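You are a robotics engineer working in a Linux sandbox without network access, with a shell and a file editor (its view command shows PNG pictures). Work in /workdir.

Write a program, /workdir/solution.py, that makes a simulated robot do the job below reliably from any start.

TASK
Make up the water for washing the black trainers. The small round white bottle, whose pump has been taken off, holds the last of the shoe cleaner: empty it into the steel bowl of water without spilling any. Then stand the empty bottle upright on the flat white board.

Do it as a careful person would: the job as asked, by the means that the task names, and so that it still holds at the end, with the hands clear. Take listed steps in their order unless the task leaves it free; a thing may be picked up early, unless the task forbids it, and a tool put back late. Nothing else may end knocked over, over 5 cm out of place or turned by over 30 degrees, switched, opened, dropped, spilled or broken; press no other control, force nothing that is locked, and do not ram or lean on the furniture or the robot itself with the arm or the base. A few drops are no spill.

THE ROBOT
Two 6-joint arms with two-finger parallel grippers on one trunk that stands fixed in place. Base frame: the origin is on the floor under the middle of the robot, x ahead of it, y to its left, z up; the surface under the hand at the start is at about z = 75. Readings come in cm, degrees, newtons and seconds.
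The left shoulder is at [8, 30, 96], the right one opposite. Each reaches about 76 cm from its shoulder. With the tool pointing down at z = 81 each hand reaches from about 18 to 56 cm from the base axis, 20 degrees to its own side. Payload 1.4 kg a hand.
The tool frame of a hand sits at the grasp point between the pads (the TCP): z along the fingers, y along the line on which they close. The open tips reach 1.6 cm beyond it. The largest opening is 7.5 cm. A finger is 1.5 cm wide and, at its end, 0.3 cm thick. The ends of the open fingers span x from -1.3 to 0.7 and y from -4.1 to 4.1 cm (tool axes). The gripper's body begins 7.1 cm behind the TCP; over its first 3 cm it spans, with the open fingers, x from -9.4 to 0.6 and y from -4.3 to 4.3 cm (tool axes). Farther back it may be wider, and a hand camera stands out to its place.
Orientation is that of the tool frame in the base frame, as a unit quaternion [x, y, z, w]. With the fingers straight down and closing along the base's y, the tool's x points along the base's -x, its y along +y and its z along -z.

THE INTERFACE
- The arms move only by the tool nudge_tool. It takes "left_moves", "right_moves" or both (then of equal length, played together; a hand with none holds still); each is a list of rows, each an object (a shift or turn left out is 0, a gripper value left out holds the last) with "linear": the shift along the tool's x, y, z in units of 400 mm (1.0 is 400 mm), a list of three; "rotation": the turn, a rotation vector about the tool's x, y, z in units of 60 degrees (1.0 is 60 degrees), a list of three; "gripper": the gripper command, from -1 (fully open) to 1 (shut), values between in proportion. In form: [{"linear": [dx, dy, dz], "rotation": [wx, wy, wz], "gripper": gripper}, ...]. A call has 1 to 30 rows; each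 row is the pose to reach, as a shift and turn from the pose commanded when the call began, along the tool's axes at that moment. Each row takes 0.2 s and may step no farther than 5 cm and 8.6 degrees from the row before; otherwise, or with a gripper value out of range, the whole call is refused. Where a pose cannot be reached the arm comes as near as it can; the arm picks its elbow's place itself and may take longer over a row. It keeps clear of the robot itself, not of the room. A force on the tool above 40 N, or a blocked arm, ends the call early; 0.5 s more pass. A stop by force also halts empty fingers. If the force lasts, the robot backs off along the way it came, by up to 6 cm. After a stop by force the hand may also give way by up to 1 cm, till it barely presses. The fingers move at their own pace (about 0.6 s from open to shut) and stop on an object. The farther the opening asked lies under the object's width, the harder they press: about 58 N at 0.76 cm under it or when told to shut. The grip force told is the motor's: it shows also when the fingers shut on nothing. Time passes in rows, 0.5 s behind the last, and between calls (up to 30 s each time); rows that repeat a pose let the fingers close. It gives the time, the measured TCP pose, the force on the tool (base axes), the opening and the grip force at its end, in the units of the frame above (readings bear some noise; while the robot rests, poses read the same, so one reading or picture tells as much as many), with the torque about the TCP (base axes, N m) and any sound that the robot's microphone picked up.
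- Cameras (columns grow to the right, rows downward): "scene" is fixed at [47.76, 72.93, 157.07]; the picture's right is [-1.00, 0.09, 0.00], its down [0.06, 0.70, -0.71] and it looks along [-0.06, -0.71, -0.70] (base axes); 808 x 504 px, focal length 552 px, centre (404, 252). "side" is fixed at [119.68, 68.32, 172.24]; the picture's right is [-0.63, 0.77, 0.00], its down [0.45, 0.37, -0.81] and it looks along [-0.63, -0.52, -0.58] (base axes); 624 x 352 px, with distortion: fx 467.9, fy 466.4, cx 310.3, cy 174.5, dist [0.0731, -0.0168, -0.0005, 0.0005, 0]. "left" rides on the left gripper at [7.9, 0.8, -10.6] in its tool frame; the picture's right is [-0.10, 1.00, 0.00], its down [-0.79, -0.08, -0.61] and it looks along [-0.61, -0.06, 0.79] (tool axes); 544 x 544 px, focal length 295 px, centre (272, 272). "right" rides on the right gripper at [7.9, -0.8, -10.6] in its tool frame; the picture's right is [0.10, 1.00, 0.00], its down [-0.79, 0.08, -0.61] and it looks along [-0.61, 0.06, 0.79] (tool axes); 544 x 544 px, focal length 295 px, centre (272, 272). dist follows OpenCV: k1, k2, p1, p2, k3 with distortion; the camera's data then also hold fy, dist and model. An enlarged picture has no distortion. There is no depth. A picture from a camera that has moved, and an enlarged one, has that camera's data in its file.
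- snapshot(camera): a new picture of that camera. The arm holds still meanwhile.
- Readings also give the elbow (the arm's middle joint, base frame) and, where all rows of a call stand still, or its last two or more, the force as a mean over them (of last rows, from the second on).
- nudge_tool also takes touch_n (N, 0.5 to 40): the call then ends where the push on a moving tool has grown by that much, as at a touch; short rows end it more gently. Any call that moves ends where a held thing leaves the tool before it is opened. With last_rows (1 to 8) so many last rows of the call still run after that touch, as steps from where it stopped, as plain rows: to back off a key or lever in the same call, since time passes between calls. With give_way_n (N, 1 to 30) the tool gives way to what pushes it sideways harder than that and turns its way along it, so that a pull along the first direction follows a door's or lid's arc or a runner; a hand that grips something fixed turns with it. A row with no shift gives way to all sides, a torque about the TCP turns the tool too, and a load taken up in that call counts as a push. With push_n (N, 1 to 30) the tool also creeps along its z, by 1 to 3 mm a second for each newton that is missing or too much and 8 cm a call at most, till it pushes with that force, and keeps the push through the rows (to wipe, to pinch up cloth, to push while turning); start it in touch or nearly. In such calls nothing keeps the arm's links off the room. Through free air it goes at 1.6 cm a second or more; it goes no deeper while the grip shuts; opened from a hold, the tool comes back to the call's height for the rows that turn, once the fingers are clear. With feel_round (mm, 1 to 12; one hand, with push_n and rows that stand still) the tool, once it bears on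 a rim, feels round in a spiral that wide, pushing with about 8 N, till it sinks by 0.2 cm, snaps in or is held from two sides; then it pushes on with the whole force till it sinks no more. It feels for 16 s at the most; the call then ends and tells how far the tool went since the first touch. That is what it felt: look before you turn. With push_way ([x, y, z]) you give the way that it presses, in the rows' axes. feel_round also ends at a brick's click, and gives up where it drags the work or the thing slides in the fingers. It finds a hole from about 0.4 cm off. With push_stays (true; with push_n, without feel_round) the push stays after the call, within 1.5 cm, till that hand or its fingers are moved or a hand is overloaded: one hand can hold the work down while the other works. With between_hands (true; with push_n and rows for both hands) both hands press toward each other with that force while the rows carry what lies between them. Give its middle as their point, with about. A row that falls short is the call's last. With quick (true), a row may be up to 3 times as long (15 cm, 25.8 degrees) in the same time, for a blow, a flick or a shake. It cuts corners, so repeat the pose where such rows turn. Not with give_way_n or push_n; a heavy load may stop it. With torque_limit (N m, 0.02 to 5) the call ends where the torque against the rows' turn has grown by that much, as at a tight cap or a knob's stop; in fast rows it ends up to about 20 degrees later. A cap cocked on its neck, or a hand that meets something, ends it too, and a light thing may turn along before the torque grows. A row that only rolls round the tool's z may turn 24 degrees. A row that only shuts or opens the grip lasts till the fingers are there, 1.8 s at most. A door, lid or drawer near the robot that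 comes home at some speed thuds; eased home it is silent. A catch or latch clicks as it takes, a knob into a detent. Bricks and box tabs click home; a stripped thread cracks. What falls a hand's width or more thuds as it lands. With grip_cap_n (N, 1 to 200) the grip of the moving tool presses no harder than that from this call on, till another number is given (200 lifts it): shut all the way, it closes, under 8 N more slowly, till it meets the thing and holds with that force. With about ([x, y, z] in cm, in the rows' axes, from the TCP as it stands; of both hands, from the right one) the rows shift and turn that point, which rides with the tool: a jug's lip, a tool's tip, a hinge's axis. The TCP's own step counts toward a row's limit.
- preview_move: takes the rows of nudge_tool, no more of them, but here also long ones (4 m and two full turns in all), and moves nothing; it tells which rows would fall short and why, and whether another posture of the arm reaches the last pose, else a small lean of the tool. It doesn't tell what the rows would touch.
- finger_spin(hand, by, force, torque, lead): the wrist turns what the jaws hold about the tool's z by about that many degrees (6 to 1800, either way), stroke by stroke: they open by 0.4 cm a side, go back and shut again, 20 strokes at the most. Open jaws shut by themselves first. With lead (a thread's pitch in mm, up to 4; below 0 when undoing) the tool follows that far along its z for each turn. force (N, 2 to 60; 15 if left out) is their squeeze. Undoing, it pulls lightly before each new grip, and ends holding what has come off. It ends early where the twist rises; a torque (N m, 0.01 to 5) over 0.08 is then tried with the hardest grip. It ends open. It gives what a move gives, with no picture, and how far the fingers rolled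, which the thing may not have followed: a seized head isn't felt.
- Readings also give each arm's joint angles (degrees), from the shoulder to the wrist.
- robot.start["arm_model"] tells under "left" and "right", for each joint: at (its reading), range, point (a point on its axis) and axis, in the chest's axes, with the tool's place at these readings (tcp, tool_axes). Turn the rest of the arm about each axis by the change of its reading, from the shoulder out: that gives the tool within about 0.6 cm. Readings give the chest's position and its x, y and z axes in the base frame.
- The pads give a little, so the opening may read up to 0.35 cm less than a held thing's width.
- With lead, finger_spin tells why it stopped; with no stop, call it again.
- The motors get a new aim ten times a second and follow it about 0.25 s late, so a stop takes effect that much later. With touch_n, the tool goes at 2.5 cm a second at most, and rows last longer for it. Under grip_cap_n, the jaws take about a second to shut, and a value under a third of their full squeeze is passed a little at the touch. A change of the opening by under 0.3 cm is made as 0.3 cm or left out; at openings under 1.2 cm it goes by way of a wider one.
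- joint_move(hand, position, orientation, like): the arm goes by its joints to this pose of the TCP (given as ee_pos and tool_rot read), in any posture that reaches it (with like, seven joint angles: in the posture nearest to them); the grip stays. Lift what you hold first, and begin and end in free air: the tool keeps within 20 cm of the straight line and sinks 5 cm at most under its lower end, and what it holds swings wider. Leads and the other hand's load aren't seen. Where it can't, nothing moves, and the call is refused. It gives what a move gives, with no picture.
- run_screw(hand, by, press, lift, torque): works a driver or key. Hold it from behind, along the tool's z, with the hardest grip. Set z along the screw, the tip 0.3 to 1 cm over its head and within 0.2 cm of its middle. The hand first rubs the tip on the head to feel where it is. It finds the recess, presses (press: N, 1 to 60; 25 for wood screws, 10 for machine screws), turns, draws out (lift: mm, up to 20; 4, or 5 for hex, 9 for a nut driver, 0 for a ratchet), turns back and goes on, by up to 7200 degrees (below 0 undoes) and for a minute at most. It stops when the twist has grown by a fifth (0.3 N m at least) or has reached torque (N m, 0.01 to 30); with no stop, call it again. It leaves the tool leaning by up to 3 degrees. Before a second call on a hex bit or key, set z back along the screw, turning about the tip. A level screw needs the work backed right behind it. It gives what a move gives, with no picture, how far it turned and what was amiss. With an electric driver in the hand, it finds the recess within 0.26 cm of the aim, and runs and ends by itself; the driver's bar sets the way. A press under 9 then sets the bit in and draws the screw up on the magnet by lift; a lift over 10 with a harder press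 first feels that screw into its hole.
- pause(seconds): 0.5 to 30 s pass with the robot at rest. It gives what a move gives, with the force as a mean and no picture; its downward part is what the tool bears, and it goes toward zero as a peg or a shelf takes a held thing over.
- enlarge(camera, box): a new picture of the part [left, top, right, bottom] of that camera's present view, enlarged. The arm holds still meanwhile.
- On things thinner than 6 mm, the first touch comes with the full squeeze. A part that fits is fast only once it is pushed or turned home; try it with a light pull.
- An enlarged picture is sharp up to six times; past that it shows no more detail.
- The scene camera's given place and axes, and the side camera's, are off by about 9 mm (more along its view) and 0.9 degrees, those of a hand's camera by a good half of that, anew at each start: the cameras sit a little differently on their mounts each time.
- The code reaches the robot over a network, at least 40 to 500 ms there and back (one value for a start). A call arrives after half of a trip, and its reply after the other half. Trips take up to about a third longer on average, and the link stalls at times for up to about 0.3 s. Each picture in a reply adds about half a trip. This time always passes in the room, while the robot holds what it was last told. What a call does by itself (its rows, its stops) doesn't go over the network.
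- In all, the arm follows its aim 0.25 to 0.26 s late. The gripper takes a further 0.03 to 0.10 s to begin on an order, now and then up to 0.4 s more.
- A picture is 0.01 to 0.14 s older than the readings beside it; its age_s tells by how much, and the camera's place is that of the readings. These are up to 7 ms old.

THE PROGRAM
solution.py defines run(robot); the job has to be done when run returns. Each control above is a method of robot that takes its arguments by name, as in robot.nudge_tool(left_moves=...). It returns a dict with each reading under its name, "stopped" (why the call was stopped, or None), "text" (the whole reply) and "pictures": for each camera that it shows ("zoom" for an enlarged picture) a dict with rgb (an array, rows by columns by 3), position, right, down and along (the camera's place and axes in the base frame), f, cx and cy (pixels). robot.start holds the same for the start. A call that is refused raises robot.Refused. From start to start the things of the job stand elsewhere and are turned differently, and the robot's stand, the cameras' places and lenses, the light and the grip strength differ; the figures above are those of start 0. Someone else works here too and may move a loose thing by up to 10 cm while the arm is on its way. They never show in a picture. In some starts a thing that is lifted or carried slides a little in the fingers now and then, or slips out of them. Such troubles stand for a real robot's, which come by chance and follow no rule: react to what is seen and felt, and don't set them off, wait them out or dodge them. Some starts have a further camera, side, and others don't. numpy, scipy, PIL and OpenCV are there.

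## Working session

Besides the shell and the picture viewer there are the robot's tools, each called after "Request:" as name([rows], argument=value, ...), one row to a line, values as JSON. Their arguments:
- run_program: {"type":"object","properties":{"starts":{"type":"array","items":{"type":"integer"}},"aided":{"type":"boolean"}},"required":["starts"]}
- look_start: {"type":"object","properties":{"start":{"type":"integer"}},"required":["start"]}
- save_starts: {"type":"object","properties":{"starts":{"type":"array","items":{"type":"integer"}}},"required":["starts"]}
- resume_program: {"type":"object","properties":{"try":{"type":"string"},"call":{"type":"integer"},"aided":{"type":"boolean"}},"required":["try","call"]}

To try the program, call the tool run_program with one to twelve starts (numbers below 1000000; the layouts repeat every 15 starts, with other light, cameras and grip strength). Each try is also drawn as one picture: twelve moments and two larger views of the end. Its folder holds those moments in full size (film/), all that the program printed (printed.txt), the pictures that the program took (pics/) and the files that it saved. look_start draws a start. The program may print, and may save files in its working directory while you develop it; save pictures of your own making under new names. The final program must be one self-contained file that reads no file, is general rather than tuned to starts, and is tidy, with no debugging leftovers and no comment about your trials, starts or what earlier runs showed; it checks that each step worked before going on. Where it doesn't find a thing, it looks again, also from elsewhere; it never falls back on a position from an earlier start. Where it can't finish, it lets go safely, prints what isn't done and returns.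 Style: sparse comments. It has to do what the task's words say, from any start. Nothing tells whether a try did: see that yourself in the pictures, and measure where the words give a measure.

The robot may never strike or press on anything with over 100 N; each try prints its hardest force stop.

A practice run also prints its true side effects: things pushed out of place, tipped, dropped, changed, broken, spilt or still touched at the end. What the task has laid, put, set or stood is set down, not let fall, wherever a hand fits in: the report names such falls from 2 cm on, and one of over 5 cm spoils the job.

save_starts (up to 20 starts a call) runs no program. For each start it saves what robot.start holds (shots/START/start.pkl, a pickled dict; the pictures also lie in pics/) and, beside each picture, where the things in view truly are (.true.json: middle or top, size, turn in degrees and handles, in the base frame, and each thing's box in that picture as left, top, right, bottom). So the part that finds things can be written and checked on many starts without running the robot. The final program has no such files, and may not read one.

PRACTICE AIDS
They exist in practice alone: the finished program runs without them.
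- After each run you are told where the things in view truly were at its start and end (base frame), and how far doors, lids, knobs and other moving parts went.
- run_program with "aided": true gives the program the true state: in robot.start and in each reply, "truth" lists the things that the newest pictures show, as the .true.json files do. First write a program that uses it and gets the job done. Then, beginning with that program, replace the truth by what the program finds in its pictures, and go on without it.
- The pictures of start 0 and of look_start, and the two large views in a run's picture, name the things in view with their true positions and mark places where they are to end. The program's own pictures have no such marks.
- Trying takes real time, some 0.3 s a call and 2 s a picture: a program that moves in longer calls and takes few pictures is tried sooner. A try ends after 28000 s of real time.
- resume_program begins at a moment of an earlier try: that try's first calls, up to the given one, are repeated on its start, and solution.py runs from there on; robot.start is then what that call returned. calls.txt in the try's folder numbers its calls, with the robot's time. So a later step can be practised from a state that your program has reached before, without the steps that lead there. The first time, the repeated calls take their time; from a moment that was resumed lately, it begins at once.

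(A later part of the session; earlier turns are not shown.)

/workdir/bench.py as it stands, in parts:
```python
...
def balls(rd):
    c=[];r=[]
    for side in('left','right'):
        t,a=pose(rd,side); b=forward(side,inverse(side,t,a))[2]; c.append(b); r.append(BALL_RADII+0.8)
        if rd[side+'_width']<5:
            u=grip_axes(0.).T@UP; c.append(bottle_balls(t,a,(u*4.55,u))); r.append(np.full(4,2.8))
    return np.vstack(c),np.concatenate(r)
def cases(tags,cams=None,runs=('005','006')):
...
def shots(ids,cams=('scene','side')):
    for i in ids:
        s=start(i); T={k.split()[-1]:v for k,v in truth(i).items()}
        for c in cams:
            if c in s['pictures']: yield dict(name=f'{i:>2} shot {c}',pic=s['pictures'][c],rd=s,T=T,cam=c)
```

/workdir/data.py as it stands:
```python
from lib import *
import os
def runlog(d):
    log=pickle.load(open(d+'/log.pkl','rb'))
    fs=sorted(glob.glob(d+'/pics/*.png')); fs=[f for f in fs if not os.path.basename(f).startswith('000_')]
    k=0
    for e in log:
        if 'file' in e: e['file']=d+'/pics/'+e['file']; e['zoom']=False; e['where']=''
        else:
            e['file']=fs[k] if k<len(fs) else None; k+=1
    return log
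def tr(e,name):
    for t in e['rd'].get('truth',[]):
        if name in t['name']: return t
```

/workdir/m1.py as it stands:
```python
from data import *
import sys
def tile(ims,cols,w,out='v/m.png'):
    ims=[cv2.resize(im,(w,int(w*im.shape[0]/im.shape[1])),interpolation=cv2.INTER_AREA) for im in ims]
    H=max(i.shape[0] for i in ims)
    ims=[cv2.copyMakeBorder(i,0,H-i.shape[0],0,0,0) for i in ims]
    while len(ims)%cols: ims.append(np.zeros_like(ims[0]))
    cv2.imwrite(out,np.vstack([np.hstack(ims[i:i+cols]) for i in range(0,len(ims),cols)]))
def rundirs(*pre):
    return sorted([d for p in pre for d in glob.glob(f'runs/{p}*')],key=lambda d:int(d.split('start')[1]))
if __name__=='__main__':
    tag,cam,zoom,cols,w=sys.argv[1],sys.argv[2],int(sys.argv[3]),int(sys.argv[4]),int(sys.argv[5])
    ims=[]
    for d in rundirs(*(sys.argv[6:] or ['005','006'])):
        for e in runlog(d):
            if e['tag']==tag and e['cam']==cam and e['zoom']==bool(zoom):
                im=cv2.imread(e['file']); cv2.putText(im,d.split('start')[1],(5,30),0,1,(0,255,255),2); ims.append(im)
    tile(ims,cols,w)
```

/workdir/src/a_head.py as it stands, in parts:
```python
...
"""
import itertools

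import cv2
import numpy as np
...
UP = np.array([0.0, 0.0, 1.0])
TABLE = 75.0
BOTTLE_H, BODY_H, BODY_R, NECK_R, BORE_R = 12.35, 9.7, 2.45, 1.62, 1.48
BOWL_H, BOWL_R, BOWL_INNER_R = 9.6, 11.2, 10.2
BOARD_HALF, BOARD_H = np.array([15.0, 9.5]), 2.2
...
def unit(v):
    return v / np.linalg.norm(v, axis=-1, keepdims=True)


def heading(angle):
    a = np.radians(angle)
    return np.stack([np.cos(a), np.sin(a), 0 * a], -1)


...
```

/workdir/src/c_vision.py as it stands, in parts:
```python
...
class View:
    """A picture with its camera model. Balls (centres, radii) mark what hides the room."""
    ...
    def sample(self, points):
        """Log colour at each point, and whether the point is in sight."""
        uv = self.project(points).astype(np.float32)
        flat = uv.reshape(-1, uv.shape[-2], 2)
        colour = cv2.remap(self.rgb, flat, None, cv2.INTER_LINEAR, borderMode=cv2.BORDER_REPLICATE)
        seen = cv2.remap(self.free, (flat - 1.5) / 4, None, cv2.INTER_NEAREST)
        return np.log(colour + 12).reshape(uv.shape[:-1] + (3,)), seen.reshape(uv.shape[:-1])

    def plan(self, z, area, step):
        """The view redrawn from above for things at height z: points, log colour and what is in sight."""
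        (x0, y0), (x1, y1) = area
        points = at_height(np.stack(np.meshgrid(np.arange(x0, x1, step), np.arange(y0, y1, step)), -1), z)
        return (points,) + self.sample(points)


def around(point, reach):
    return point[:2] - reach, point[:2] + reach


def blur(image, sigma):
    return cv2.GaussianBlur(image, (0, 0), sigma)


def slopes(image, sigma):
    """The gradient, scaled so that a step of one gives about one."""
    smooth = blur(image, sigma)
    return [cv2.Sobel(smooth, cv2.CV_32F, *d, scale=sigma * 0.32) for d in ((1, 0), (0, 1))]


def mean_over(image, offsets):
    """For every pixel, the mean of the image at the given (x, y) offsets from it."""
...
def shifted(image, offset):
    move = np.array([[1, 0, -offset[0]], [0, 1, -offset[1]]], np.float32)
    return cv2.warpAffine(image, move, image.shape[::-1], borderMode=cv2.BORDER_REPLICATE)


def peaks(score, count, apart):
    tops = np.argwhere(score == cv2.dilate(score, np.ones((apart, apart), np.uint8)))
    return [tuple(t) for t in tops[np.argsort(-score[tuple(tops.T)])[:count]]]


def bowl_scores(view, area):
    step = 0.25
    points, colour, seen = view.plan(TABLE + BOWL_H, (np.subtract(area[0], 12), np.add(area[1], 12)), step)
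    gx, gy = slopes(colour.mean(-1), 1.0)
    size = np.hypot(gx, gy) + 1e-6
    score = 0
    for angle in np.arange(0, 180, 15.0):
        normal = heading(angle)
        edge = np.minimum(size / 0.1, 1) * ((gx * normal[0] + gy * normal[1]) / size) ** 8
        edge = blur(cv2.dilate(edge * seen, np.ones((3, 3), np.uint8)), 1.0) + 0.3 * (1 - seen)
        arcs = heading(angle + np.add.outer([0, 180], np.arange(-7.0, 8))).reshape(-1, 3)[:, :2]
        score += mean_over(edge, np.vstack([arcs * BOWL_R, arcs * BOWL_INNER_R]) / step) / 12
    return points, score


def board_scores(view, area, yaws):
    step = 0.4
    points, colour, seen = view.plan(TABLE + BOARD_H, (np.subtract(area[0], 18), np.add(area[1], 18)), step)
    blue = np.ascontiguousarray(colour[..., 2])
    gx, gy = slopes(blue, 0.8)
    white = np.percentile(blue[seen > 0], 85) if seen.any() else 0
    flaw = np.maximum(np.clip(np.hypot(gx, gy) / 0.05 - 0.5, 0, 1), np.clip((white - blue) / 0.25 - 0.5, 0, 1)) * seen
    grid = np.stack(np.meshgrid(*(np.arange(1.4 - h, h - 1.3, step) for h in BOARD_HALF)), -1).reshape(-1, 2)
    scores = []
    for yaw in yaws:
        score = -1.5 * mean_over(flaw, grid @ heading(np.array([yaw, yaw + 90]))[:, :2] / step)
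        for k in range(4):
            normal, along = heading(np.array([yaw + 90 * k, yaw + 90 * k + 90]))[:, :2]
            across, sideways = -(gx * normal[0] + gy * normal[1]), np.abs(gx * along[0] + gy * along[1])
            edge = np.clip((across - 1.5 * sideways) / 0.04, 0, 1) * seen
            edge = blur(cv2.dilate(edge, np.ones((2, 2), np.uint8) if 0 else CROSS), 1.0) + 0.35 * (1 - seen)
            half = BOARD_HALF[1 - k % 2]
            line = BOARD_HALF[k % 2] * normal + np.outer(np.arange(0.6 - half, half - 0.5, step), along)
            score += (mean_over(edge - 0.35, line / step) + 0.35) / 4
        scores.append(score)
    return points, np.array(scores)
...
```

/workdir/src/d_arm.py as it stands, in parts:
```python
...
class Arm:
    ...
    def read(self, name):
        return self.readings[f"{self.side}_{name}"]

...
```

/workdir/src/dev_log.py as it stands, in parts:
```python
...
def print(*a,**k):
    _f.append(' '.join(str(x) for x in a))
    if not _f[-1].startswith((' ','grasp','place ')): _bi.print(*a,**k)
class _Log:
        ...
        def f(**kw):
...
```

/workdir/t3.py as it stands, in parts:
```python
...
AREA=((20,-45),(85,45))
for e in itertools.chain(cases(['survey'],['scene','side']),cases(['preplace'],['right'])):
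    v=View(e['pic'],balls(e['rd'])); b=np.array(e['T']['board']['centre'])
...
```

```bash
cd /workdir && python - <<'E'
s=open('src/c_vision.py').read()
s=s[:s.index('def peaks(')]
s+='''def peaks(score, count, apart):
    tops = np.argwhere(score == cv2.dilate(score, np.ones((apart, apart), np.uint8)))
    return [tuple(t) for t in tops[np.argsort(-score[tuple(tops.T)])[:count]]]


def widen(edge):
    return blur(cv2.dilate(edge, cv2.getStructuringElement(cv2.MORPH_CROSS, (3, 3))), 1.0)


# Each finder gives its best matches in a view; a score above zero speaks for the match.
Match = namedtuple("Match", "score point yaw", defaults=[0.0])


def find_bowl(view, area):
    """The two circles of the rim."""
    step = 0.25
    points, colour, seen = view.plan(TABLE + BOWL_H, area, step, border=BOWL_R)
    gx, gy = slopes(colour.mean(-1), 1.0)
    size = np.hypot(gx, gy) + 1e-6
    score = 0
    for angle in np.arange(0, 180, 15.0):
        normal = heading(angle)
        edge = np.minimum(size / 0.1, 1) * ((gx * normal[0] + gy * normal[1]) / size) ** 8
        arcs = heading(angle + np.add.outer([0, 180], np.arange(-7.0, 8))).reshape(-1, 3)[:, :2]
        score += mean_over((widen(edge) - 0.58) * seen, np.vstack([arcs * BOWL_R, arcs * BOWL_INNER_R]) / step) / 12
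    return [Match(2.5 * score[k], points[k]) for k in peaks(score, 3, 41)]


def find_board(view, area):
    """A rectangle of the board's size, plain inside and brighter in blue than what lies round it."""
    step, yaws = 0.4, np.arange(0, 180, 3.0)
    points, colour, seen = view.plan(TABLE + BOARD_H, area, step, border=18)
    if not seen.any():
        return []
    blue = np.ascontiguousarray(colour[..., 2])
    gx, gy = slopes(blue, 0.8)
    dull = np.clip((min(np.percentile(blue[seen > 0], 70), 5.54) + 0.04 - blue) / 0.15, 0, 0.7)
    flaw = np.maximum(np.clip(np.hypot(gx, gy) / 0.05 - 0.5, 0, 1), dull) * seen
    inside = np.stack(np.meshgrid(*(np.arange(1.4 - h, h - 1.3, step) for h in BOARD_HALF)), -1).reshape(-1, 2)
    scores = []
    for yaw in yaws:
        score = -mean_over(flaw, inside @ heading(np.array([yaw, yaw + 90]))[:, :2] / step)
        for k in range(4):
            normal, along = heading(np.array([yaw + 90 * k, yaw + 90 * k + 90]))[:, :2]
            fall, stray = -(gx * normal[0] + gy * normal[1]), np.abs(gx * along[0] + gy * along[1])
            edge = widen(np.clip((fall - 1.5 * stray) / 0.04, 0, 1))
            half = BOARD_HALF[1 - k % 2]
            line = BOARD_HALF[k % 2] * normal + np.outer(np.arange(0.6 - half, half - 0.5, step), along)
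            score += mean_over((edge - 0.45) * seen, line / step) / 4
        scores.append(score)
    score, best = np.max(scores, 0), np.argmax(scores, 0)
    return [Match(2 * score[k], points[k], yaws[best[k]]) for k in peaks(score, 3, 41)]
'''
s=s.replace('''    def plan(self, z, area, step):
        """The view redrawn from above for things at height z: points, log colour and what is in sight."""
        (x0, y0), (x1, y1) = area
''','''    def plan(self, z, area, step, border):
        """The view redrawn from above for things at height z: points, log colour and what is in sight."""
        (x0, y0), (x1, y1) = np.subtract(area[0], border), np.add(area[1], border)
''')
open('src/c_vision.py','w').write(s)
s=open('src/a_head.py').read().replace('import itertools\n','import itertools\nfrom collections import namedtuple\n')
open('src/a_head.py','w').write(s)
s=open('bench.py').read().replace('BALL_RADII+0.8','BALL_RADII+0.5').replace('np.full(4,2.8)','np.full(4,2.5)')
open('bench.py','w').write(s)
E
cat > t1.py <<'E'
from bench import *
AREA=((20,-45),(85,45))
def rep(ms,t):
    b=np.array(t['centre']); good=[m for m in ms if np.linalg.norm((m.point-b)[:2])<7]; bad=[m for m in ms if np.linalg.norm((m.point-b)[:2])>=7]
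    return (f"{good[0].score:5.2f} {np.linalg.norm((good[0].point-b)[:2]):.1f}" if good else '  --  -- ')+(f" /{bad[0].score:5.2f} @{np.linalg.norm((bad[0].point-b)[:2]):3.0f}" if bad else '')
if __name__=='__main__':
  for e in itertools.chain(cases(['survey'],['scene','side']),shots(range(15,20)),cases(['preplace','prepour'],['right'])):
    v=View(e['pic'],balls(e['rd']))
    print(f"{e['name']:18} bowl {rep(find_bowl(v,AREA),e['T']['bowl'])}   board {rep(find_board(v,AREA),e['T']['board'])}")
E
python t1.py
```

```text
 0 survey scene    bowl  0.85 1.1 / 0.10 @ 79   board  1.05 0.7 / 0.33 @ 27
 0 survey side     bowl  0.76 0.9 / 0.06 @ 37   board  0.75 2.1 / 0.20 @ 27
 1 survey scene    bowl  0.68 0.1 / 0.11 @ 38   board  1.07 0.2 / 0.17 @ 61
 1 survey side     bowl  0.69 0.9 / 0.02 @ 34   board  0.69 0.8 / 0.19 @ 55
 2 survey scene    bowl  0.69 1.7 / 0.06 @ 24   board  0.89 1.6 / 0.24 @ 28
 2 survey side     bowl  0.60 3.1 / 0.00 @ 65   board  0.90 2.5 / 0.04 @ 63
 3 survey scene    bowl  0.56 2.5 / 0.09 @ 42   board  0.78 2.5 / 0.11 @ 61
 3 survey side     bowl  0.66 0.6 / 0.10 @ 26   board  1.00 0.4 / 0.35 @ 21
 4 survey scene    bowl  0.68 0.9 / 0.08 @ 43   board  1.03 0.5 / 0.38 @ 27
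 5 survey scene    bowl  0.70 0.4 / 0.11 @ 22   board  1.07 0.6 / 0.26 @ 27
 6 survey scene    bowl  0.84 0.6 / 0.01 @ 32   board  1.04 0.7 / 0.21 @ 62
 6 survey side     bowl  0.68 0.6 / 0.04 @ 30   board  1.06 0.7 / 0.31 @ 26
 7 survey scene    bowl  0.75 0.7 / 0.11 @ 24   board  0.72 0.6 / 0.24 @ 27
 7 survey side     bowl  0.51 1.4 /-0.05 @ 39   board  1.05 1.4 / 0.03 @ 76
 8 survey scene    bowl  0.74 0.7 / 0.08 @ 24   board  0.46 2.3 / 0.19 @ 28
 8 survey side     bowl  0.58 1.1 / 0.05 @ 41   board  0.82 1.1 / 0.13 @ 64
 9 survey scene    bowl  0.72 1.9 / 0.05 @ 25   board  1.06 2.4 / 0.29 @ 31
10 survey scene    bowl  0.79 4.3 / 0.03 @ 83   board  0.98 3.6 / 0.26 @ 36
10 survey side     bowl  0.56 1.0 / 0.00 @ 64   board  1.04 0.6 / 0.07 @ 34
11 survey scene    bowl  0.67 3.2 / 0.03 @ 40   board  0.44 3.1 / 0.23 @ 27
11 survey side     bowl  0.58 1.7 / 0.10 @ 43   board  1.08 1.2 / 0.17 @ 32
12 survey scene    bowl  0.51 1.6 / 0.08 @ 51   board  1.06 0.9 / 0.10 @ 29
12 survey side     bowl  0.89 0.6 / 0.11 @ 21   board  0.97 0.6 / 0.13 @ 69
13 survey scene    bowl  0.66 1.0 / 0.02 @ 44   board  0.84 1.2 / 0.19 @ 55
13 survey side     bowl  0.39 1.7 /-0.03 @ 40   board  0.92 2.1 / 0.15 @ 83
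14 survey scene    bowl  0.58 6.3 /-0.06 @ 61   board  0.99 6.2 / 0.30 @ 28
14 survey side     bowl  0.65 1.1 / 0.14 @ 37   board  0.52 1.1 / 0.16 @ 95
15 shot scene      bowl  0.41 2.0 / 0.08 @ 58   board  0.61 1.8 / 0.28 @ 31
15 shot side       bowl  0.83 0.3 / 0.13 @ 21   board  0.73 0.9 / 0.14 @ 67
16 shot scene      bowl  0.89 0.4 / 0.05 @ 70   board  0.99 0.9 / 0.16 @ 39
16 shot side       bowl  0.58 0.7 / 0.09 @ 68   board  0.83 0.2 / 0.08 @ 27
17 shot scene      bowl  0.55 1.2 / 0.04 @ 45   board  0.85 0.8 / 0.32 @ 29
17 shot side       bowl  0.50 1.0 / 0.00 @ 73   board  0.79 0.9 / 0.16 @ 79
18 shot scene      bowl  0.68 1.0 / 0.06 @ 35   board  0.80 1.8 / 0.14 @ 57
18 shot side       bowl  0.53 3.6 / 0.05 @ 65   board  0.77 3.4 / 0.09 @ 79
19 shot scene      bowl  0.72 1.6 / 0.13 @ 34   board  0.48 1.5 / 0.20 @ 59
19 shot side       bowl  0.87 0.2 / 0.09 @ 20   board  1.04 0.1 / 0.27 @ 73
 0 prepour right   bowl  0.18 4.1 / 0.06 @ 53   board   --  --  / 0.09 @ 24
 0 preplace right  bowl  0.13 3.4 / 0.04 @ 50   board  0.42 1.8 / 0.13 @ 47
 1 prepour right   bowl  0.20 0.7 / 0.05 @ 20   board   --  --  / 0.16 @ 73
 1 preplace right  bowl  0.15 1.4 / 0.02 @ 60   board  0.55 1.4 / 0.18 @ 42
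 2 prepour right   bowl  0.19 0.7 / 0.05 @ 27   board  0.08 5.4 / 0.13 @ 63
 2 preplace right  bowl  0.19 0.7 / 0.08 @ 23   board  0.51 0.4 / 0.13 @ 25
 3 prepour right   bowl  0.23 1.4 / 0.11 @ 26   board   --  --  / 0.25 @ 31
 3 preplace right  bowl  0.13 3.0 / 0.07 @ 49   board  0.13 3.4 / 0.21 @ 40
 4 prepour right   bowl  0.20 2.5 / 0.20 @ 22   board   --  --  / 0.13 @ 70
 4 preplace right  bowl  0.04 2.1 / 0.06 @ 22   board  0.44 2.2 / 0.10 @ 28
 5 prepour right   bowl  0.17 1.5 / 0.05 @ 25   board   --  --  / 0.12 @ 38
 5 preplace right  bowl  0.07 0.9 / 0.05 @ 43   board  0.47 0.8 / 0.21 @ 26
 6 prepour right   bowl  0.18 0.1 / 0.07 @ 42   board  0.07 6.4 / 0.07 @  8
 6 preplace right  bowl  0.13 4.0 / 0.06 @ 58   board  0.51 0.5 / 0.10 @ 40
 7 prepour right   bowl  0.23 1.5 / 0.07 @ 15   board  0.06 4.7 / 0.25 @ 30
 7 preplace right  bowl  0.16 1.7 / 0.06 @ 49   board  0.35 2.8 / 0.17 @ 24
 8 prepour right   bowl  0.23 1.7 / 0.04 @ 20   board   --  --  / 0.16 @ 25
 8 preplace right  bowl  0.16 1.6 / 0.06 @ 24   board  0.56 0.2 / 0.18 @ 41
 9 prepour right   bowl  0.20 0.5 / 0.07 @ 25   board   --  --  / 0.11 @ 53
 9 preplace right  bowl   --  --  / 0.06 @ 38   board  0.66 3.1 / 0.16 @ 36
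10 prepour right   bowl  0.23 1.5 / 0.05 @ 21   board   --  --  / 0.17 @ 34
10 preplace right  bowl  0.13 5.7 / 0.08 @ 50   board  0.48 1.4 / 0.10 @ 43
11 prepour right   bowl  0.19 2.2 / 0.04 @ 20   board   --  --  / 0.28 @ 19
11 preplace right  bowl  0.14 6.7 / 0.07 @ 28   board  0.50 2.0 / 0.09 @ 27
12 prepour right   bowl  0.22 1.0 / 0.05 @ 21   board   --  --  / 0.14 @ 18
12 preplace right  bowl   --  --  / 0.12 @  9   board  0.66 0.8 / 0.12 @ 31
13 prepour right   bowl  0.16 2.1 / 0.05 @ 60   board   --  --  / 0.18 @ 31
13 preplace right  bowl  0.11 3.6 / 0.10 @ 24   board  0.50 4.1 / 0.10 @ 50
14 prepour right   bowl  0.20 1.0 / 0.07 @ 30   board   --  --  / 0.19 @ 27
14 preplace right  bowl  0.16 4.5 / 0.07 @ 50   board  0.44 1.4 / 0.16 @ 32
```

```bash
cd /workdir && cat >> src/c_vision.py <<'E'


def white_level(view):
    _, colour, seen = view.plan(TABLE, WORK_AREA, 1.0, border=0)
    return np.percentile(colour[..., 2][seen > 0], 70) if seen.any() else 5.3


def bottle_likeness(view, mouths, axes):
    """For bottles in these poses: how dark the mouth is within its rim, how clear the outline, how white the body."""
    mouths, axes = (a[:, None] for a in np.broadcast_arrays(mouths, axes))
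    sight = unit(mouths - 5 * axes - view.eye)
    across = unit(np.cross(axes, sight) + 1e-6)
    behind = np.cross(across, axes)
    turn = np.radians(np.arange(0, 360, 15.0))[:, None]
    spokes = np.cos(turn) * across + np.sin(turn) * behind

    rim = np.max([view.sample(mouths + r * spokes)[0].mean(-1) for r in (BORE_R, NECK_R)], 0)
    bore = np.max([view.sample(mouths + r * spokes)[0].mean(-1) for r in (0.3, 0.7, 1.1)], 0)
    hole = np.clip((rim - bore) / 0.25, -1, 1).mean(-1)

    heights = np.r_[np.linspace(1, BODY_H - 0.5, 8), BOTTLE_H - 1.2, BOTTLE_H - 0.4][:, None]
    radii = np.where(heights < BODY_H, BODY_R, NECK_R)
    spine = mouths + (heights - BOTTLE_H) * axes
    outline, white = [], []
    level = white_level(view)
    for way in (across, -across):
        colour, seen = zip(*(view.sample(spine + (radii + r) * way) for r in (-1.6, -1.0, -0.4, 0.0, 0.4)))
        change = np.abs(np.diff(colour, axis=0)).max(-1)
        outline.append(np.clip((change[2:].max(0) - change[0]) / 0.05, 0, 1) * seen[3])
        inner = np.array(colour[:2])[:, :, :8]
        tint = np.abs(inner[..., 0] - inner[..., 2])
        white.append(np.clip(1.7 - (level - inner[..., 2]) / 0.4, 0, 1) * np.clip(2.5 - tint / 0.1, 0, 1))
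    return hole, np.mean(outline, (0, 2)), np.mean(white, (0, 1, 3)), -(sight * axes).sum(-1)[:, 0]


def mouth_candidates(view, area, z):
    step = 0.12
    points, colour, seen = view.plan(z, area, step, border=2)
    grey = blur(colour.mean(-1), 1.0)
    score = 0
    for spoke in heading(np.arange(0, 360, 22.5))[:, :2] / step:
        score += np.clip((shifted(grey, 1.55 * spoke) - np.maximum(shifted(grey, 1.1 * spoke), grey)) / 0.3, -1, 1) / 16
    score = blur(score, 1.5)
    return np.array([points[k] for k in peaks(score * seen, 12, 15)])
E
sed -i 's/^BOARD_HALF, BOARD_H = .*/&\nWORK_AREA = (20.0, -45.0), (85.0, 45.0)/' src/a_head.py
cat > t4.py <<'E'
from bench import *
for e in itertools.chain(cases(['survey']),shots(range(15,20)),cases(['hover','mid'],['right','scene'])):
    v=View(e['pic'],balls(e['rd']) if e['cam'] not in('right',) else None); b=np.array(e['T']['bottle']['centre']); t0=time.time()
    M=mouth_candidates(v,WORK_AREA,87.35); h,o,w,f=bottle_likeness(v,M,UP[None]); err=np.linalg.norm((M-b)[:,:2],axis=1)
    tot=h+0.6*o+w
    g=np.where(err<7)[0]; bd=np.where(err>=7)[0]
    s=f"{e['name']:18}"
    for I in (g,bd):
        if len(I): k=I[tot[I].argmax()]; s+=f" | #{k:2} {tot[k]:.2f} h {h[k]:5.2f} o {o[k]:.2f} w {w[k]:.2f} f {f[k]:.2f} err {err[k]:4.1f}"
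        else: s+=' | '+'-'*45
    print(s)
print(time.time()-t0)
E
python t4.py
```

```text
 0 survey scene    | # 0 2.33 h  1.00 o 0.56 w 1.00 f 0.62 err  1.6 | # 5 2.01 h  0.85 o 0.26 w 1.00 f 0.63 err 18.5
 0 survey side     | --------------------------------------------- | # 2 1.95 h  0.85 o 0.17 w 1.00 f 0.56 err 27.1
 0 survey sceneZ   | # 0 2.53 h  0.99 o 0.91 w 1.00 f 0.62 err  1.8 | # 8 1.98 h  0.73 o 0.42 w 1.00 f 0.56 err 22.7
 1 survey scene    | # 0 2.49 h  1.00 o 0.84 w 0.99 f 0.58 err  0.6 | # 1 1.88 h  0.86 o 0.06 w 0.99 f 0.83 err 57.6
 1 survey side     | # 0 2.38 h  0.99 o 0.65 w 1.00 f 0.50 err  1.3 | # 8 1.77 h  0.72 o 0.09 w 1.00 f 0.55 err 25.9
 1 survey sceneZ   | # 0 2.42 h  0.89 o 0.90 w 0.99 f 0.58 err  0.6 | # 2 1.83 h  0.75 o 0.40 w 0.85 f 0.69 err 21.6
 2 survey scene    | # 2 2.45 h  0.94 o 0.85 w 1.00 f 0.56 err  3.2 | # 1 1.90 h  0.80 o 0.40 w 0.86 f 0.64 err 25.4
 2 survey side     | --------------------------------------------- | # 0 1.90 h  0.98 o 0.25 w 0.77 f 0.73 err 59.5
 2 survey sceneZ   | # 1 2.51 h  0.98 o 0.89 w 1.00 f 0.56 err  3.2 | # 0 1.88 h  0.80 o 0.38 w 0.86 f 0.64 err 25.4
 3 survey scene    | # 0 2.39 h  0.98 o 0.67 w 1.00 f 0.60 err  3.1 | # 1 1.99 h  0.82 o 0.40 w 0.93 f 0.67 err 27.9
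 3 survey side     | # 0 2.47 h  1.00 o 0.78 w 1.00 f 0.57 err  0.8 | # 4 1.87 h  0.83 o 0.33 w 0.85 f 0.60 err 18.4
 3 survey sceneZ   | # 0 2.50 h  1.00 o 0.83 w 1.00 f 0.60 err  3.0 | # 1 1.92 h  0.79 o 0.37 w 0.92 f 0.67 err 28.0
 4 survey scene    | # 0 2.43 h  0.94 o 0.81 w 1.00 f 0.67 err  0.5 | # 6 2.10 h  0.84 o 0.45 w 1.00 f 0.73 err 28.6
 4 survey right    | --------------------------------------------- | # 2 1.94 h  0.71 o 0.39 w 1.00 f 0.71 err 29.2
 4 survey left     | --------------------------------------------- | # 1 1.50 h  0.44 o 0.10 w 1.00 f 0.59 err 59.6
 4 survey sceneZ   | # 0 2.41 h  0.88 o 0.89 w 1.00 f 0.67 err  0.5 | # 4 2.03 h  0.74 o 0.49 w 1.00 f 0.73 err 28.6
 5 survey scene    | # 0 2.48 h  1.00 o 0.81 w 1.00 f 0.69 err  0.9 | # 4 1.98 h  0.81 o 0.29 w 0.99 f 0.72 err 10.7
 5 survey right    | # 0 2.48 h  1.00 o 0.81 w 1.00 f 0.71 err  1.3 | # 2 2.10 h  0.80 o 0.49 w 1.00 f 0.68 err  7.6
 5 survey left     | --------------------------------------------- | # 1 1.66 h  0.61 o 0.08 w 1.00 f 0.54 err 69.4
 5 survey sceneZ   | # 0 2.39 h  0.89 o 0.83 w 1.00 f 0.69 err  0.9 | # 3 1.95 h  0.78 o 0.37 w 0.96 f 0.72 err 10.7
 6 survey scene    | # 0 2.45 h  0.99 o 0.75 w 1.00 f 0.91 err  0.7 | # 5 1.75 h  0.60 o 0.30 w 0.97 f 0.89 err 20.8
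 6 survey side     | # 0 2.45 h  1.00 o 0.75 w 1.00 f 0.77 err  0.7 | # 2 1.93 h  0.81 o 0.21 w 1.00 f 0.74 err 15.3
 6 survey sceneZ   | # 0 2.28 h  0.86 o 0.70 w 1.00 f 0.91 err  0.8 | # 1 1.76 h  0.68 o 0.27 w 0.92 f 0.98 err 20.4
 7 survey scene    | # 1 2.34 h  0.92 o 0.70 w 1.00 f 0.52 err  1.2 | # 0 2.17 h  0.89 o 0.57 w 0.94 f 0.59 err 22.5
 7 survey side     | # 1 2.31 h  0.98 o 0.55 w 0.99 f 0.56 err  1.8 | # 3 1.90 h  0.78 o 0.22 w 0.98 f 0.68 err 43.8
 7 survey sceneZ   | # 1 2.26 h  0.76 o 0.84 w 1.00 f 0.53 err  1.1 | # 0 2.12 h  0.86 o 0.52 w 0.95 f 0.59 err 22.5
 8 survey scene    | # 0 2.54 h  1.00 o 0.90 w 1.00 f 0.57 err  2.1 | # 3 1.77 h  0.81 o 0.32 w 0.76 f 0.77 err 45.6
 8 survey side     | # 0 2.45 h  0.95 o 0.84 w 1.00 f 0.59 err  1.2 | # 5 2.01 h  0.80 o 0.52 w 0.89 f 0.69 err 35.5
 8 survey sceneZ   | # 0 2.42 h  0.91 o 0.86 w 1.00 f 0.57 err  2.3 | # 1 1.70 h  0.71 o 0.38 w 0.77 f 0.60 err 15.6
 9 survey scene    | # 0 2.54 h  1.00 o 0.90 w 1.00 f 0.56 err  3.0 | # 3 1.84 h  0.78 o 0.10 w 1.00 f 0.61 err 28.3
 9 survey right    | --------------------------------------------- | # 4 1.78 h  0.69 o 0.15 w 1.00 f 0.81 err 19.2
 9 survey left     | --------------------------------------------- | # 1 1.54 h  0.47 o 0.12 w 1.00 f 0.61 err 51.5
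 9 survey sceneZ   | # 1 2.37 h  0.81 o 0.94 w 1.00 f 0.57 err  2.9 | # 3 1.81 h  0.70 o 0.19 w 1.00 f 0.50 err 21.8
10 survey scene    | # 0 2.55 h  1.00 o 0.91 w 1.00 f 0.56 err  5.5 | # 4 2.27 h  0.93 o 0.57 w 1.00 f 0.59 err 16.1
10 survey side     | # 5 2.30 h  0.94 o 0.61 w 1.00 f 0.57 err  1.2 | # 0 2.05 h  0.92 o 0.22 w 1.00 f 0.66 err 62.7
10 survey sceneZ   | # 0 2.53 h  1.00 o 0.89 w 1.00 f 0.56 err  5.5 | # 2 2.09 h  0.78 o 0.54 w 0.98 f 0.59 err 16.1
11 survey scene    | # 0 2.57 h  1.00 o 0.95 w 1.00 f 0.59 err  3.5 | # 1 2.14 h  0.90 o 0.45 w 0.97 f 0.62 err 16.5
11 survey side     | # 0 2.52 h  1.00 o 0.87 w 1.00 f 0.53 err  2.1 | # 1 1.93 h  0.81 o 0.20 w 1.00 f 0.71 err 46.4
11 survey sceneZ   | # 0 2.49 h  0.96 o 0.88 w 1.00 f 0.59 err  3.5 | # 1 2.09 h  0.86 o 0.45 w 0.95 f 0.62 err 16.5
12 survey scene    | # 0 2.32 h  0.92 o 0.72 w 0.97 f 0.90 err  0.9 | # 1 1.87 h  0.71 o 0.27 w 1.00 f 0.88 err 25.5
12 survey side     | # 0 2.42 h  1.00 o 0.70 w 1.00 f 0.72 err  0.5 | # 6 2.17 h  0.76 o 0.70 w 0.99 f 0.91 err 56.7
12 survey sceneZ   | # 0 2.42 h  0.90 o 0.96 w 0.95 f 0.90 err  1.1 | # 5 1.86 h  0.53 o 0.54 w 1.00 f 0.79 err 20.5
13 survey scene    | # 0 2.54 h  0.99 o 0.91 w 0.99 f 0.56 err  1.5 | # 1 2.07 h  0.87 o 0.60 w 0.84 f 0.63 err 18.2
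13 survey side     | # 3 2.32 h  0.93 o 0.66 w 0.99 f 0.55 err  1.4 | # 4 1.89 h  0.79 o 0.27 w 0.94 f 0.65 err 33.3
13 survey sceneZ   | # 0 2.53 h  1.00 o 0.89 w 1.00 f 0.56 err  1.5 | # 1 2.05 h  0.85 o 0.56 w 0.86 f 0.63 err 18.3
14 survey scene    | --------------------------------------------- | # 0 2.51 h  1.00 o 0.86 w 1.00 f 0.57 err  7.6
14 survey side     | # 0 2.32 h  1.00 o 0.53 w 1.00 f 0.65 err  1.0 | # 3 2.14 h  0.80 o 0.57 w 1.00 f 0.87 err 51.8
14 survey sceneZ   | --------------------------------------------- | # 0 2.33 h  0.81 o 0.87 w 1.00 f 0.57 err  7.4
15 shot scene      | --------------------------------------------- | # 5 1.77 h  0.62 o 0.27 w 0.99 f 0.66 err 53.6
15 shot side       | # 0 2.28 h  1.00 o 0.47 w 1.00 f 0.75 err  0.6 | # 1 1.86 h  0.94 o 0.20 w 0.80 f 0.91 err 38.5
16 shot scene      | # 0 2.45 h  1.00 o 0.75 w 1.00 f 0.59 err  1.3 | # 7 1.88 h  0.69 o 0.35 w 0.98 f 0.58 err 14.8
16 shot side       | --------------------------------------------- | # 1 2.07 h  0.93 o 0.43 w 0.88 f 0.75 err 58.0
17 shot scene      | # 4 2.33 h  0.91 o 0.71 w 1.00 f 0.57 err  0.6 | # 0 1.93 h  0.84 o 0.32 w 0.89 f 0.80 err 60.4
17 shot side       | --------------------------------------------- | # 0 1.84 h  0.78 o 0.10 w 1.00 f 0.70 err 72.0
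18 shot scene      | # 0 2.36 h  0.94 o 0.70 w 1.00 f 0.58 err  1.8 | #10 2.15 h  0.80 o 0.58 w 1.00 f 0.64 err 27.2
18 shot side       | # 1 2.07 h  0.86 o 0.36 w 1.00 f 0.57 err  4.8 | # 5 2.03 h  0.82 o 0.49 w 0.91 f 0.64 err 37.7
19 shot scene      | # 1 2.48 h  1.00 o 0.79 w 1.00 f 0.75 err  1.2 | # 5 1.85 h  0.74 o 0.19 w 1.00 f 0.74 err 25.1
19 shot side       | # 0 2.33 h  1.00 o 0.55 w 1.00 f 0.77 err  0.1 | #11 1.80 h  0.56 o 0.41 w 1.00 f 0.78 err 11.9
 0 hover right     | # 5 1.71 h  0.55 o 0.41 w 0.91 f 0.96 err  6.2 | # 2 1.85 h  0.63 o 0.38 w 0.99 f 0.80 err 19.3
 0 hover scene     | --------------------------------------------- | # 3 2.05 h  0.86 o 0.32 w 1.00 f 0.63 err 18.5
 0 mid right       | # 0 1.54 h  1.00 o 0.89 w 0.00 f 1.00 err  1.1 | # 7 1.70 h  0.48 o 0.36 w 1.00 f 0.78 err 16.0
 1 hover right     | # 0 1.58 h  1.00 o 0.97 w 0.00 f 1.00 err  0.5 | # 2 1.80 h  0.69 o 0.19 w 1.00 f 0.84 err 15.6
 1 hover scene     | # 0 2.52 h  1.00 o 0.88 w 0.99 f 0.58 err  0.5 | # 1 1.92 h  0.87 o 0.09 w 0.99 f 0.83 err 57.6
 1 mid right       | # 4 1.61 h  0.46 o 0.37 w 0.93 f 0.96 err  4.7 | # 3 1.72 h  0.62 o 0.17 w 1.00 f 0.81 err 12.9
 2 hover right     | # 3 1.57 h  0.52 o 0.28 w 0.88 f 0.96 err  6.9 | # 9 1.57 h  0.35 o 0.37 w 1.00 f 0.85 err 16.1
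 2 hover scene     | --------------------------------------------- | # 1 1.92 h  0.80 o 0.40 w 0.89 f 0.64 err 25.4
 2 mid right       | # 2 1.61 h  0.55 o 0.29 w 0.88 f 0.96 err  4.8 | # 1 1.79 h  0.74 o 0.42 w 0.80 f 0.88 err  9.5
 3 hover right     | # 5 1.57 h  0.53 o 0.34 w 0.84 f 0.97 err  6.1 | # 3 1.86 h  0.69 o 0.36 w 0.95 f 0.89 err 12.4
 3 hover scene     | # 0 2.42 h  1.00 o 0.70 w 1.00 f 0.60 err  3.0 | # 2 1.97 h  0.82 o 0.39 w 0.92 f 0.67 err 28.0
 3 mid right       | # 4 1.61 h  0.55 o 0.47 w 0.78 f 0.96 err  6.3 | # 1 1.87 h  0.77 o 0.20 w 0.98 f 0.87 err 10.0
 4 hover right     | # 0 1.57 h  1.00 o 0.95 w 0.00 f 1.00 err  1.0 | # 9 1.61 h  0.48 o 0.34 w 0.93 f 0.97 err  7.3
 4 hover scene     | # 0 2.48 h  0.95 o 0.89 w 1.00 f 0.67 err  0.4 | # 3 2.13 h  0.85 o 0.46 w 1.00 f 0.73 err 28.5
 4 mid right       | # 1 1.61 h  0.60 o 0.25 w 0.86 f 0.96 err  4.4 | # 9 1.47 h  0.36 o 0.18 w 1.00 f 0.82 err 11.7
 5 hover right     | # 7 1.76 h  0.59 o 0.46 w 0.90 f 0.96 err  6.6 | #10 1.82 h  0.54 o 0.47 w 1.00 f 0.94 err  8.0
 5 hover scene     | # 0 2.43 h  1.00 o 0.72 w 1.00 f 0.69 err  0.9 | # 3 2.01 h  0.75 o 0.45 w 1.00 f 0.63 err 18.8
 5 mid right       | # 4 1.79 h  0.58 o 0.48 w 0.93 f 0.96 err  4.7 | # 2 1.87 h  0.81 o 0.29 w 0.89 f 0.87 err  9.7
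 6 hover right     | # 3 1.58 h  0.61 o 0.15 w 0.88 f 0.96 err  6.2 | # 4 1.86 h  0.56 o 0.50 w 1.00 f 0.86 err 14.5
 6 hover scene     | # 0 2.40 h  0.91 o 0.81 w 1.00 f 0.91 err  0.8 | # 6 1.79 h  0.61 o 0.32 w 0.99 f 0.89 err 20.8
 6 mid right       | # 0 1.55 h  1.00 o 0.91 w 0.00 f 1.00 err  0.6 | # 7 1.73 h  0.53 o 0.33 w 1.00 f 0.83 err 12.6
 7 hover right     | # 9 1.61 h  0.52 o 0.25 w 0.94 f 0.96 err  6.2 | # 4 1.79 h  0.59 o 0.45 w 0.93 f 0.80 err 19.2
 7 hover scene     | # 1 2.54 h  0.97 o 0.95 w 1.00 f 0.52 err  1.3 | # 0 2.07 h  0.89 o 0.44 w 0.91 f 0.59 err 22.5
 7 mid right       | # 2 1.62 h  0.55 o 0.32 w 0.88 f 0.96 err  4.8 | # 1 1.74 h  0.67 o 0.19 w 0.96 f 0.86 err 10.6
 8 hover right     | # 8 1.60 h  0.53 o 0.23 w 0.94 f 0.96 err  6.2 | # 2 1.86 h  0.68 o 0.34 w 0.97 f 0.87 err 15.2
 8 hover scene     | # 0 2.50 h  1.00 o 0.83 w 1.00 f 0.57 err  2.1 | # 2 1.84 h  0.80 o 0.33 w 0.84 f 0.77 err 45.6
 8 mid right       | # 4 1.64 h  0.57 o 0.32 w 0.88 f 0.96 err  4.5 | # 1 1.94 h  0.68 o 0.45 w 1.00 f 0.83 err 13.5
 9 hover right     | # 1 1.60 h  1.00 o 1.00 w 0.00 f 1.00 err  0.2 | # 4 1.72 h  0.56 o 0.27 w 1.00 f 0.92 err 10.9
 9 hover scene     | # 0 2.51 h  1.00 o 0.86 w 1.00 f 0.56 err  3.1 | # 3 1.88 h  0.78 o 0.16 w 1.00 f 0.61 err 28.3
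 9 mid right       | # 3 1.64 h  0.52 o 0.21 w 0.99 f 0.96 err  5.0 | # 5 1.61 h  0.56 o 0.11 w 0.99 f 0.89 err  8.9
10 hover right     | # 0 1.60 h  1.00 o 1.00 w 0.00 f 1.00 err  0.5 | # 1 2.01 h  0.99 o 0.13 w 0.93 f 0.92 err 11.0
10 hover scene     | --------------------------------------------- | # 2 2.26 h  0.92 o 0.58 w 1.00 f 0.59 err 16.1
10 mid right       | # 0 1.60 h  1.00 o 1.00 w 0.00 f 1.00 err  0.7 | # 3 1.91 h  0.68 o 0.46 w 0.95 f 0.89 err 10.7
11 hover right     | # 8 1.64 h  0.58 o 0.20 w 0.94 f 0.96 err  6.6 | # 4 1.87 h  0.70 o 0.27 w 1.00 f 0.81 err 17.6
11 hover scene     | # 0 2.57 h  1.00 o 0.95 w 1.00 f 0.59 err  3.5 | # 1 2.13 h  0.90 o 0.43 w 0.98 f 0.62 err 16.5
11 mid right       | # 4 1.65 h  0.58 o 0.32 w 0.88 f 0.96 err  4.7 | # 2 1.80 h  0.69 o 0.30 w 0.93 f 0.87 err 11.5
12 hover right     | # 0 1.57 h  1.00 o 0.95 w 0.00 f 1.00 err  0.5 | # 3 1.59 h  0.44 o 0.24 w 1.00 f 0.82 err 18.0
12 hover scene     | # 0 2.38 h  0.95 o 0.73 w 1.00 f 0.90 err  0.9 | # 1 1.90 h  0.71 o 0.32 w 1.00 f 0.88 err 25.5
12 mid right       | # 1 1.69 h  0.71 o 0.52 w 0.67 f 0.95 err  5.4 | # 2 1.52 h  0.69 o 0.52 w 0.52 f 0.88 err  9.6
13 hover right     | # 7 1.87 h  0.56 o 0.62 w 0.94 f 0.96 err  6.4 | # 3 1.84 h  0.78 o 0.29 w 0.88 f 0.92 err 11.5
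13 hover scene     | # 0 2.52 h  1.00 o 0.88 w 0.99 f 0.56 err  1.5 | # 1 2.10 h  0.88 o 0.64 w 0.84 f 0.63 err 18.2
13 mid right       | # 3 1.63 h  0.53 o 0.36 w 0.88 f 0.96 err  4.7 | # 1 1.97 h  0.81 o 0.34 w 0.95 f 0.90 err 10.5
14 hover right     | # 0 1.60 h  1.00 o 1.00 w 0.00 f 1.00 err  0.9 | # 3 1.68 h  0.53 o 0.25 w 1.00 f 0.87 err 14.6
14 hover scene     | --------------------------------------------- | # 0 2.26 h  1.00 o 0.44 w 1.00 f 0.57 err  7.9
14 mid right       | # 3 1.62 h  0.55 o 0.30 w 0.89 f 0.96 err  4.5 | # 1 1.78 h  0.67 o 0.23 w 0.98 f 0.83 err 11.8
0.09629559516906738
```

```bash
cd /workdir && cat > t5.py <<'E'
from bench import *
ims=[]
for e in cases(['survey','hover'],['sceneZ','right']):
    if e['tag']=='survey' and e['cam']=='right': continue
    v=View(e['pic']); b=np.array(e['T']['bottle']['centre'])
    M=mouth_candidates(v,WORK_AREA,87.35); h,o,w,f=bottle_likeness(v,M,UP[None]); err=np.linalg.norm((M-b)[:,:2],axis=1)
    t=h+0.6*o+w*(e['cam']!='right'); k=np.argmax(t-9*(err>8)); j=np.argmax(h+o-9*(err<8))
    for m in (M[k],M[j]):
        P,c,s=v.plan(87.35,around(m,4),0.05,0); ims.append(np.clip(np.exp(c)-12,0,255).astype(np.uint8)[:160,:160,::-1].copy())
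tile(ims,12,160)
E
python t5.py
```

```text
(no output)
```

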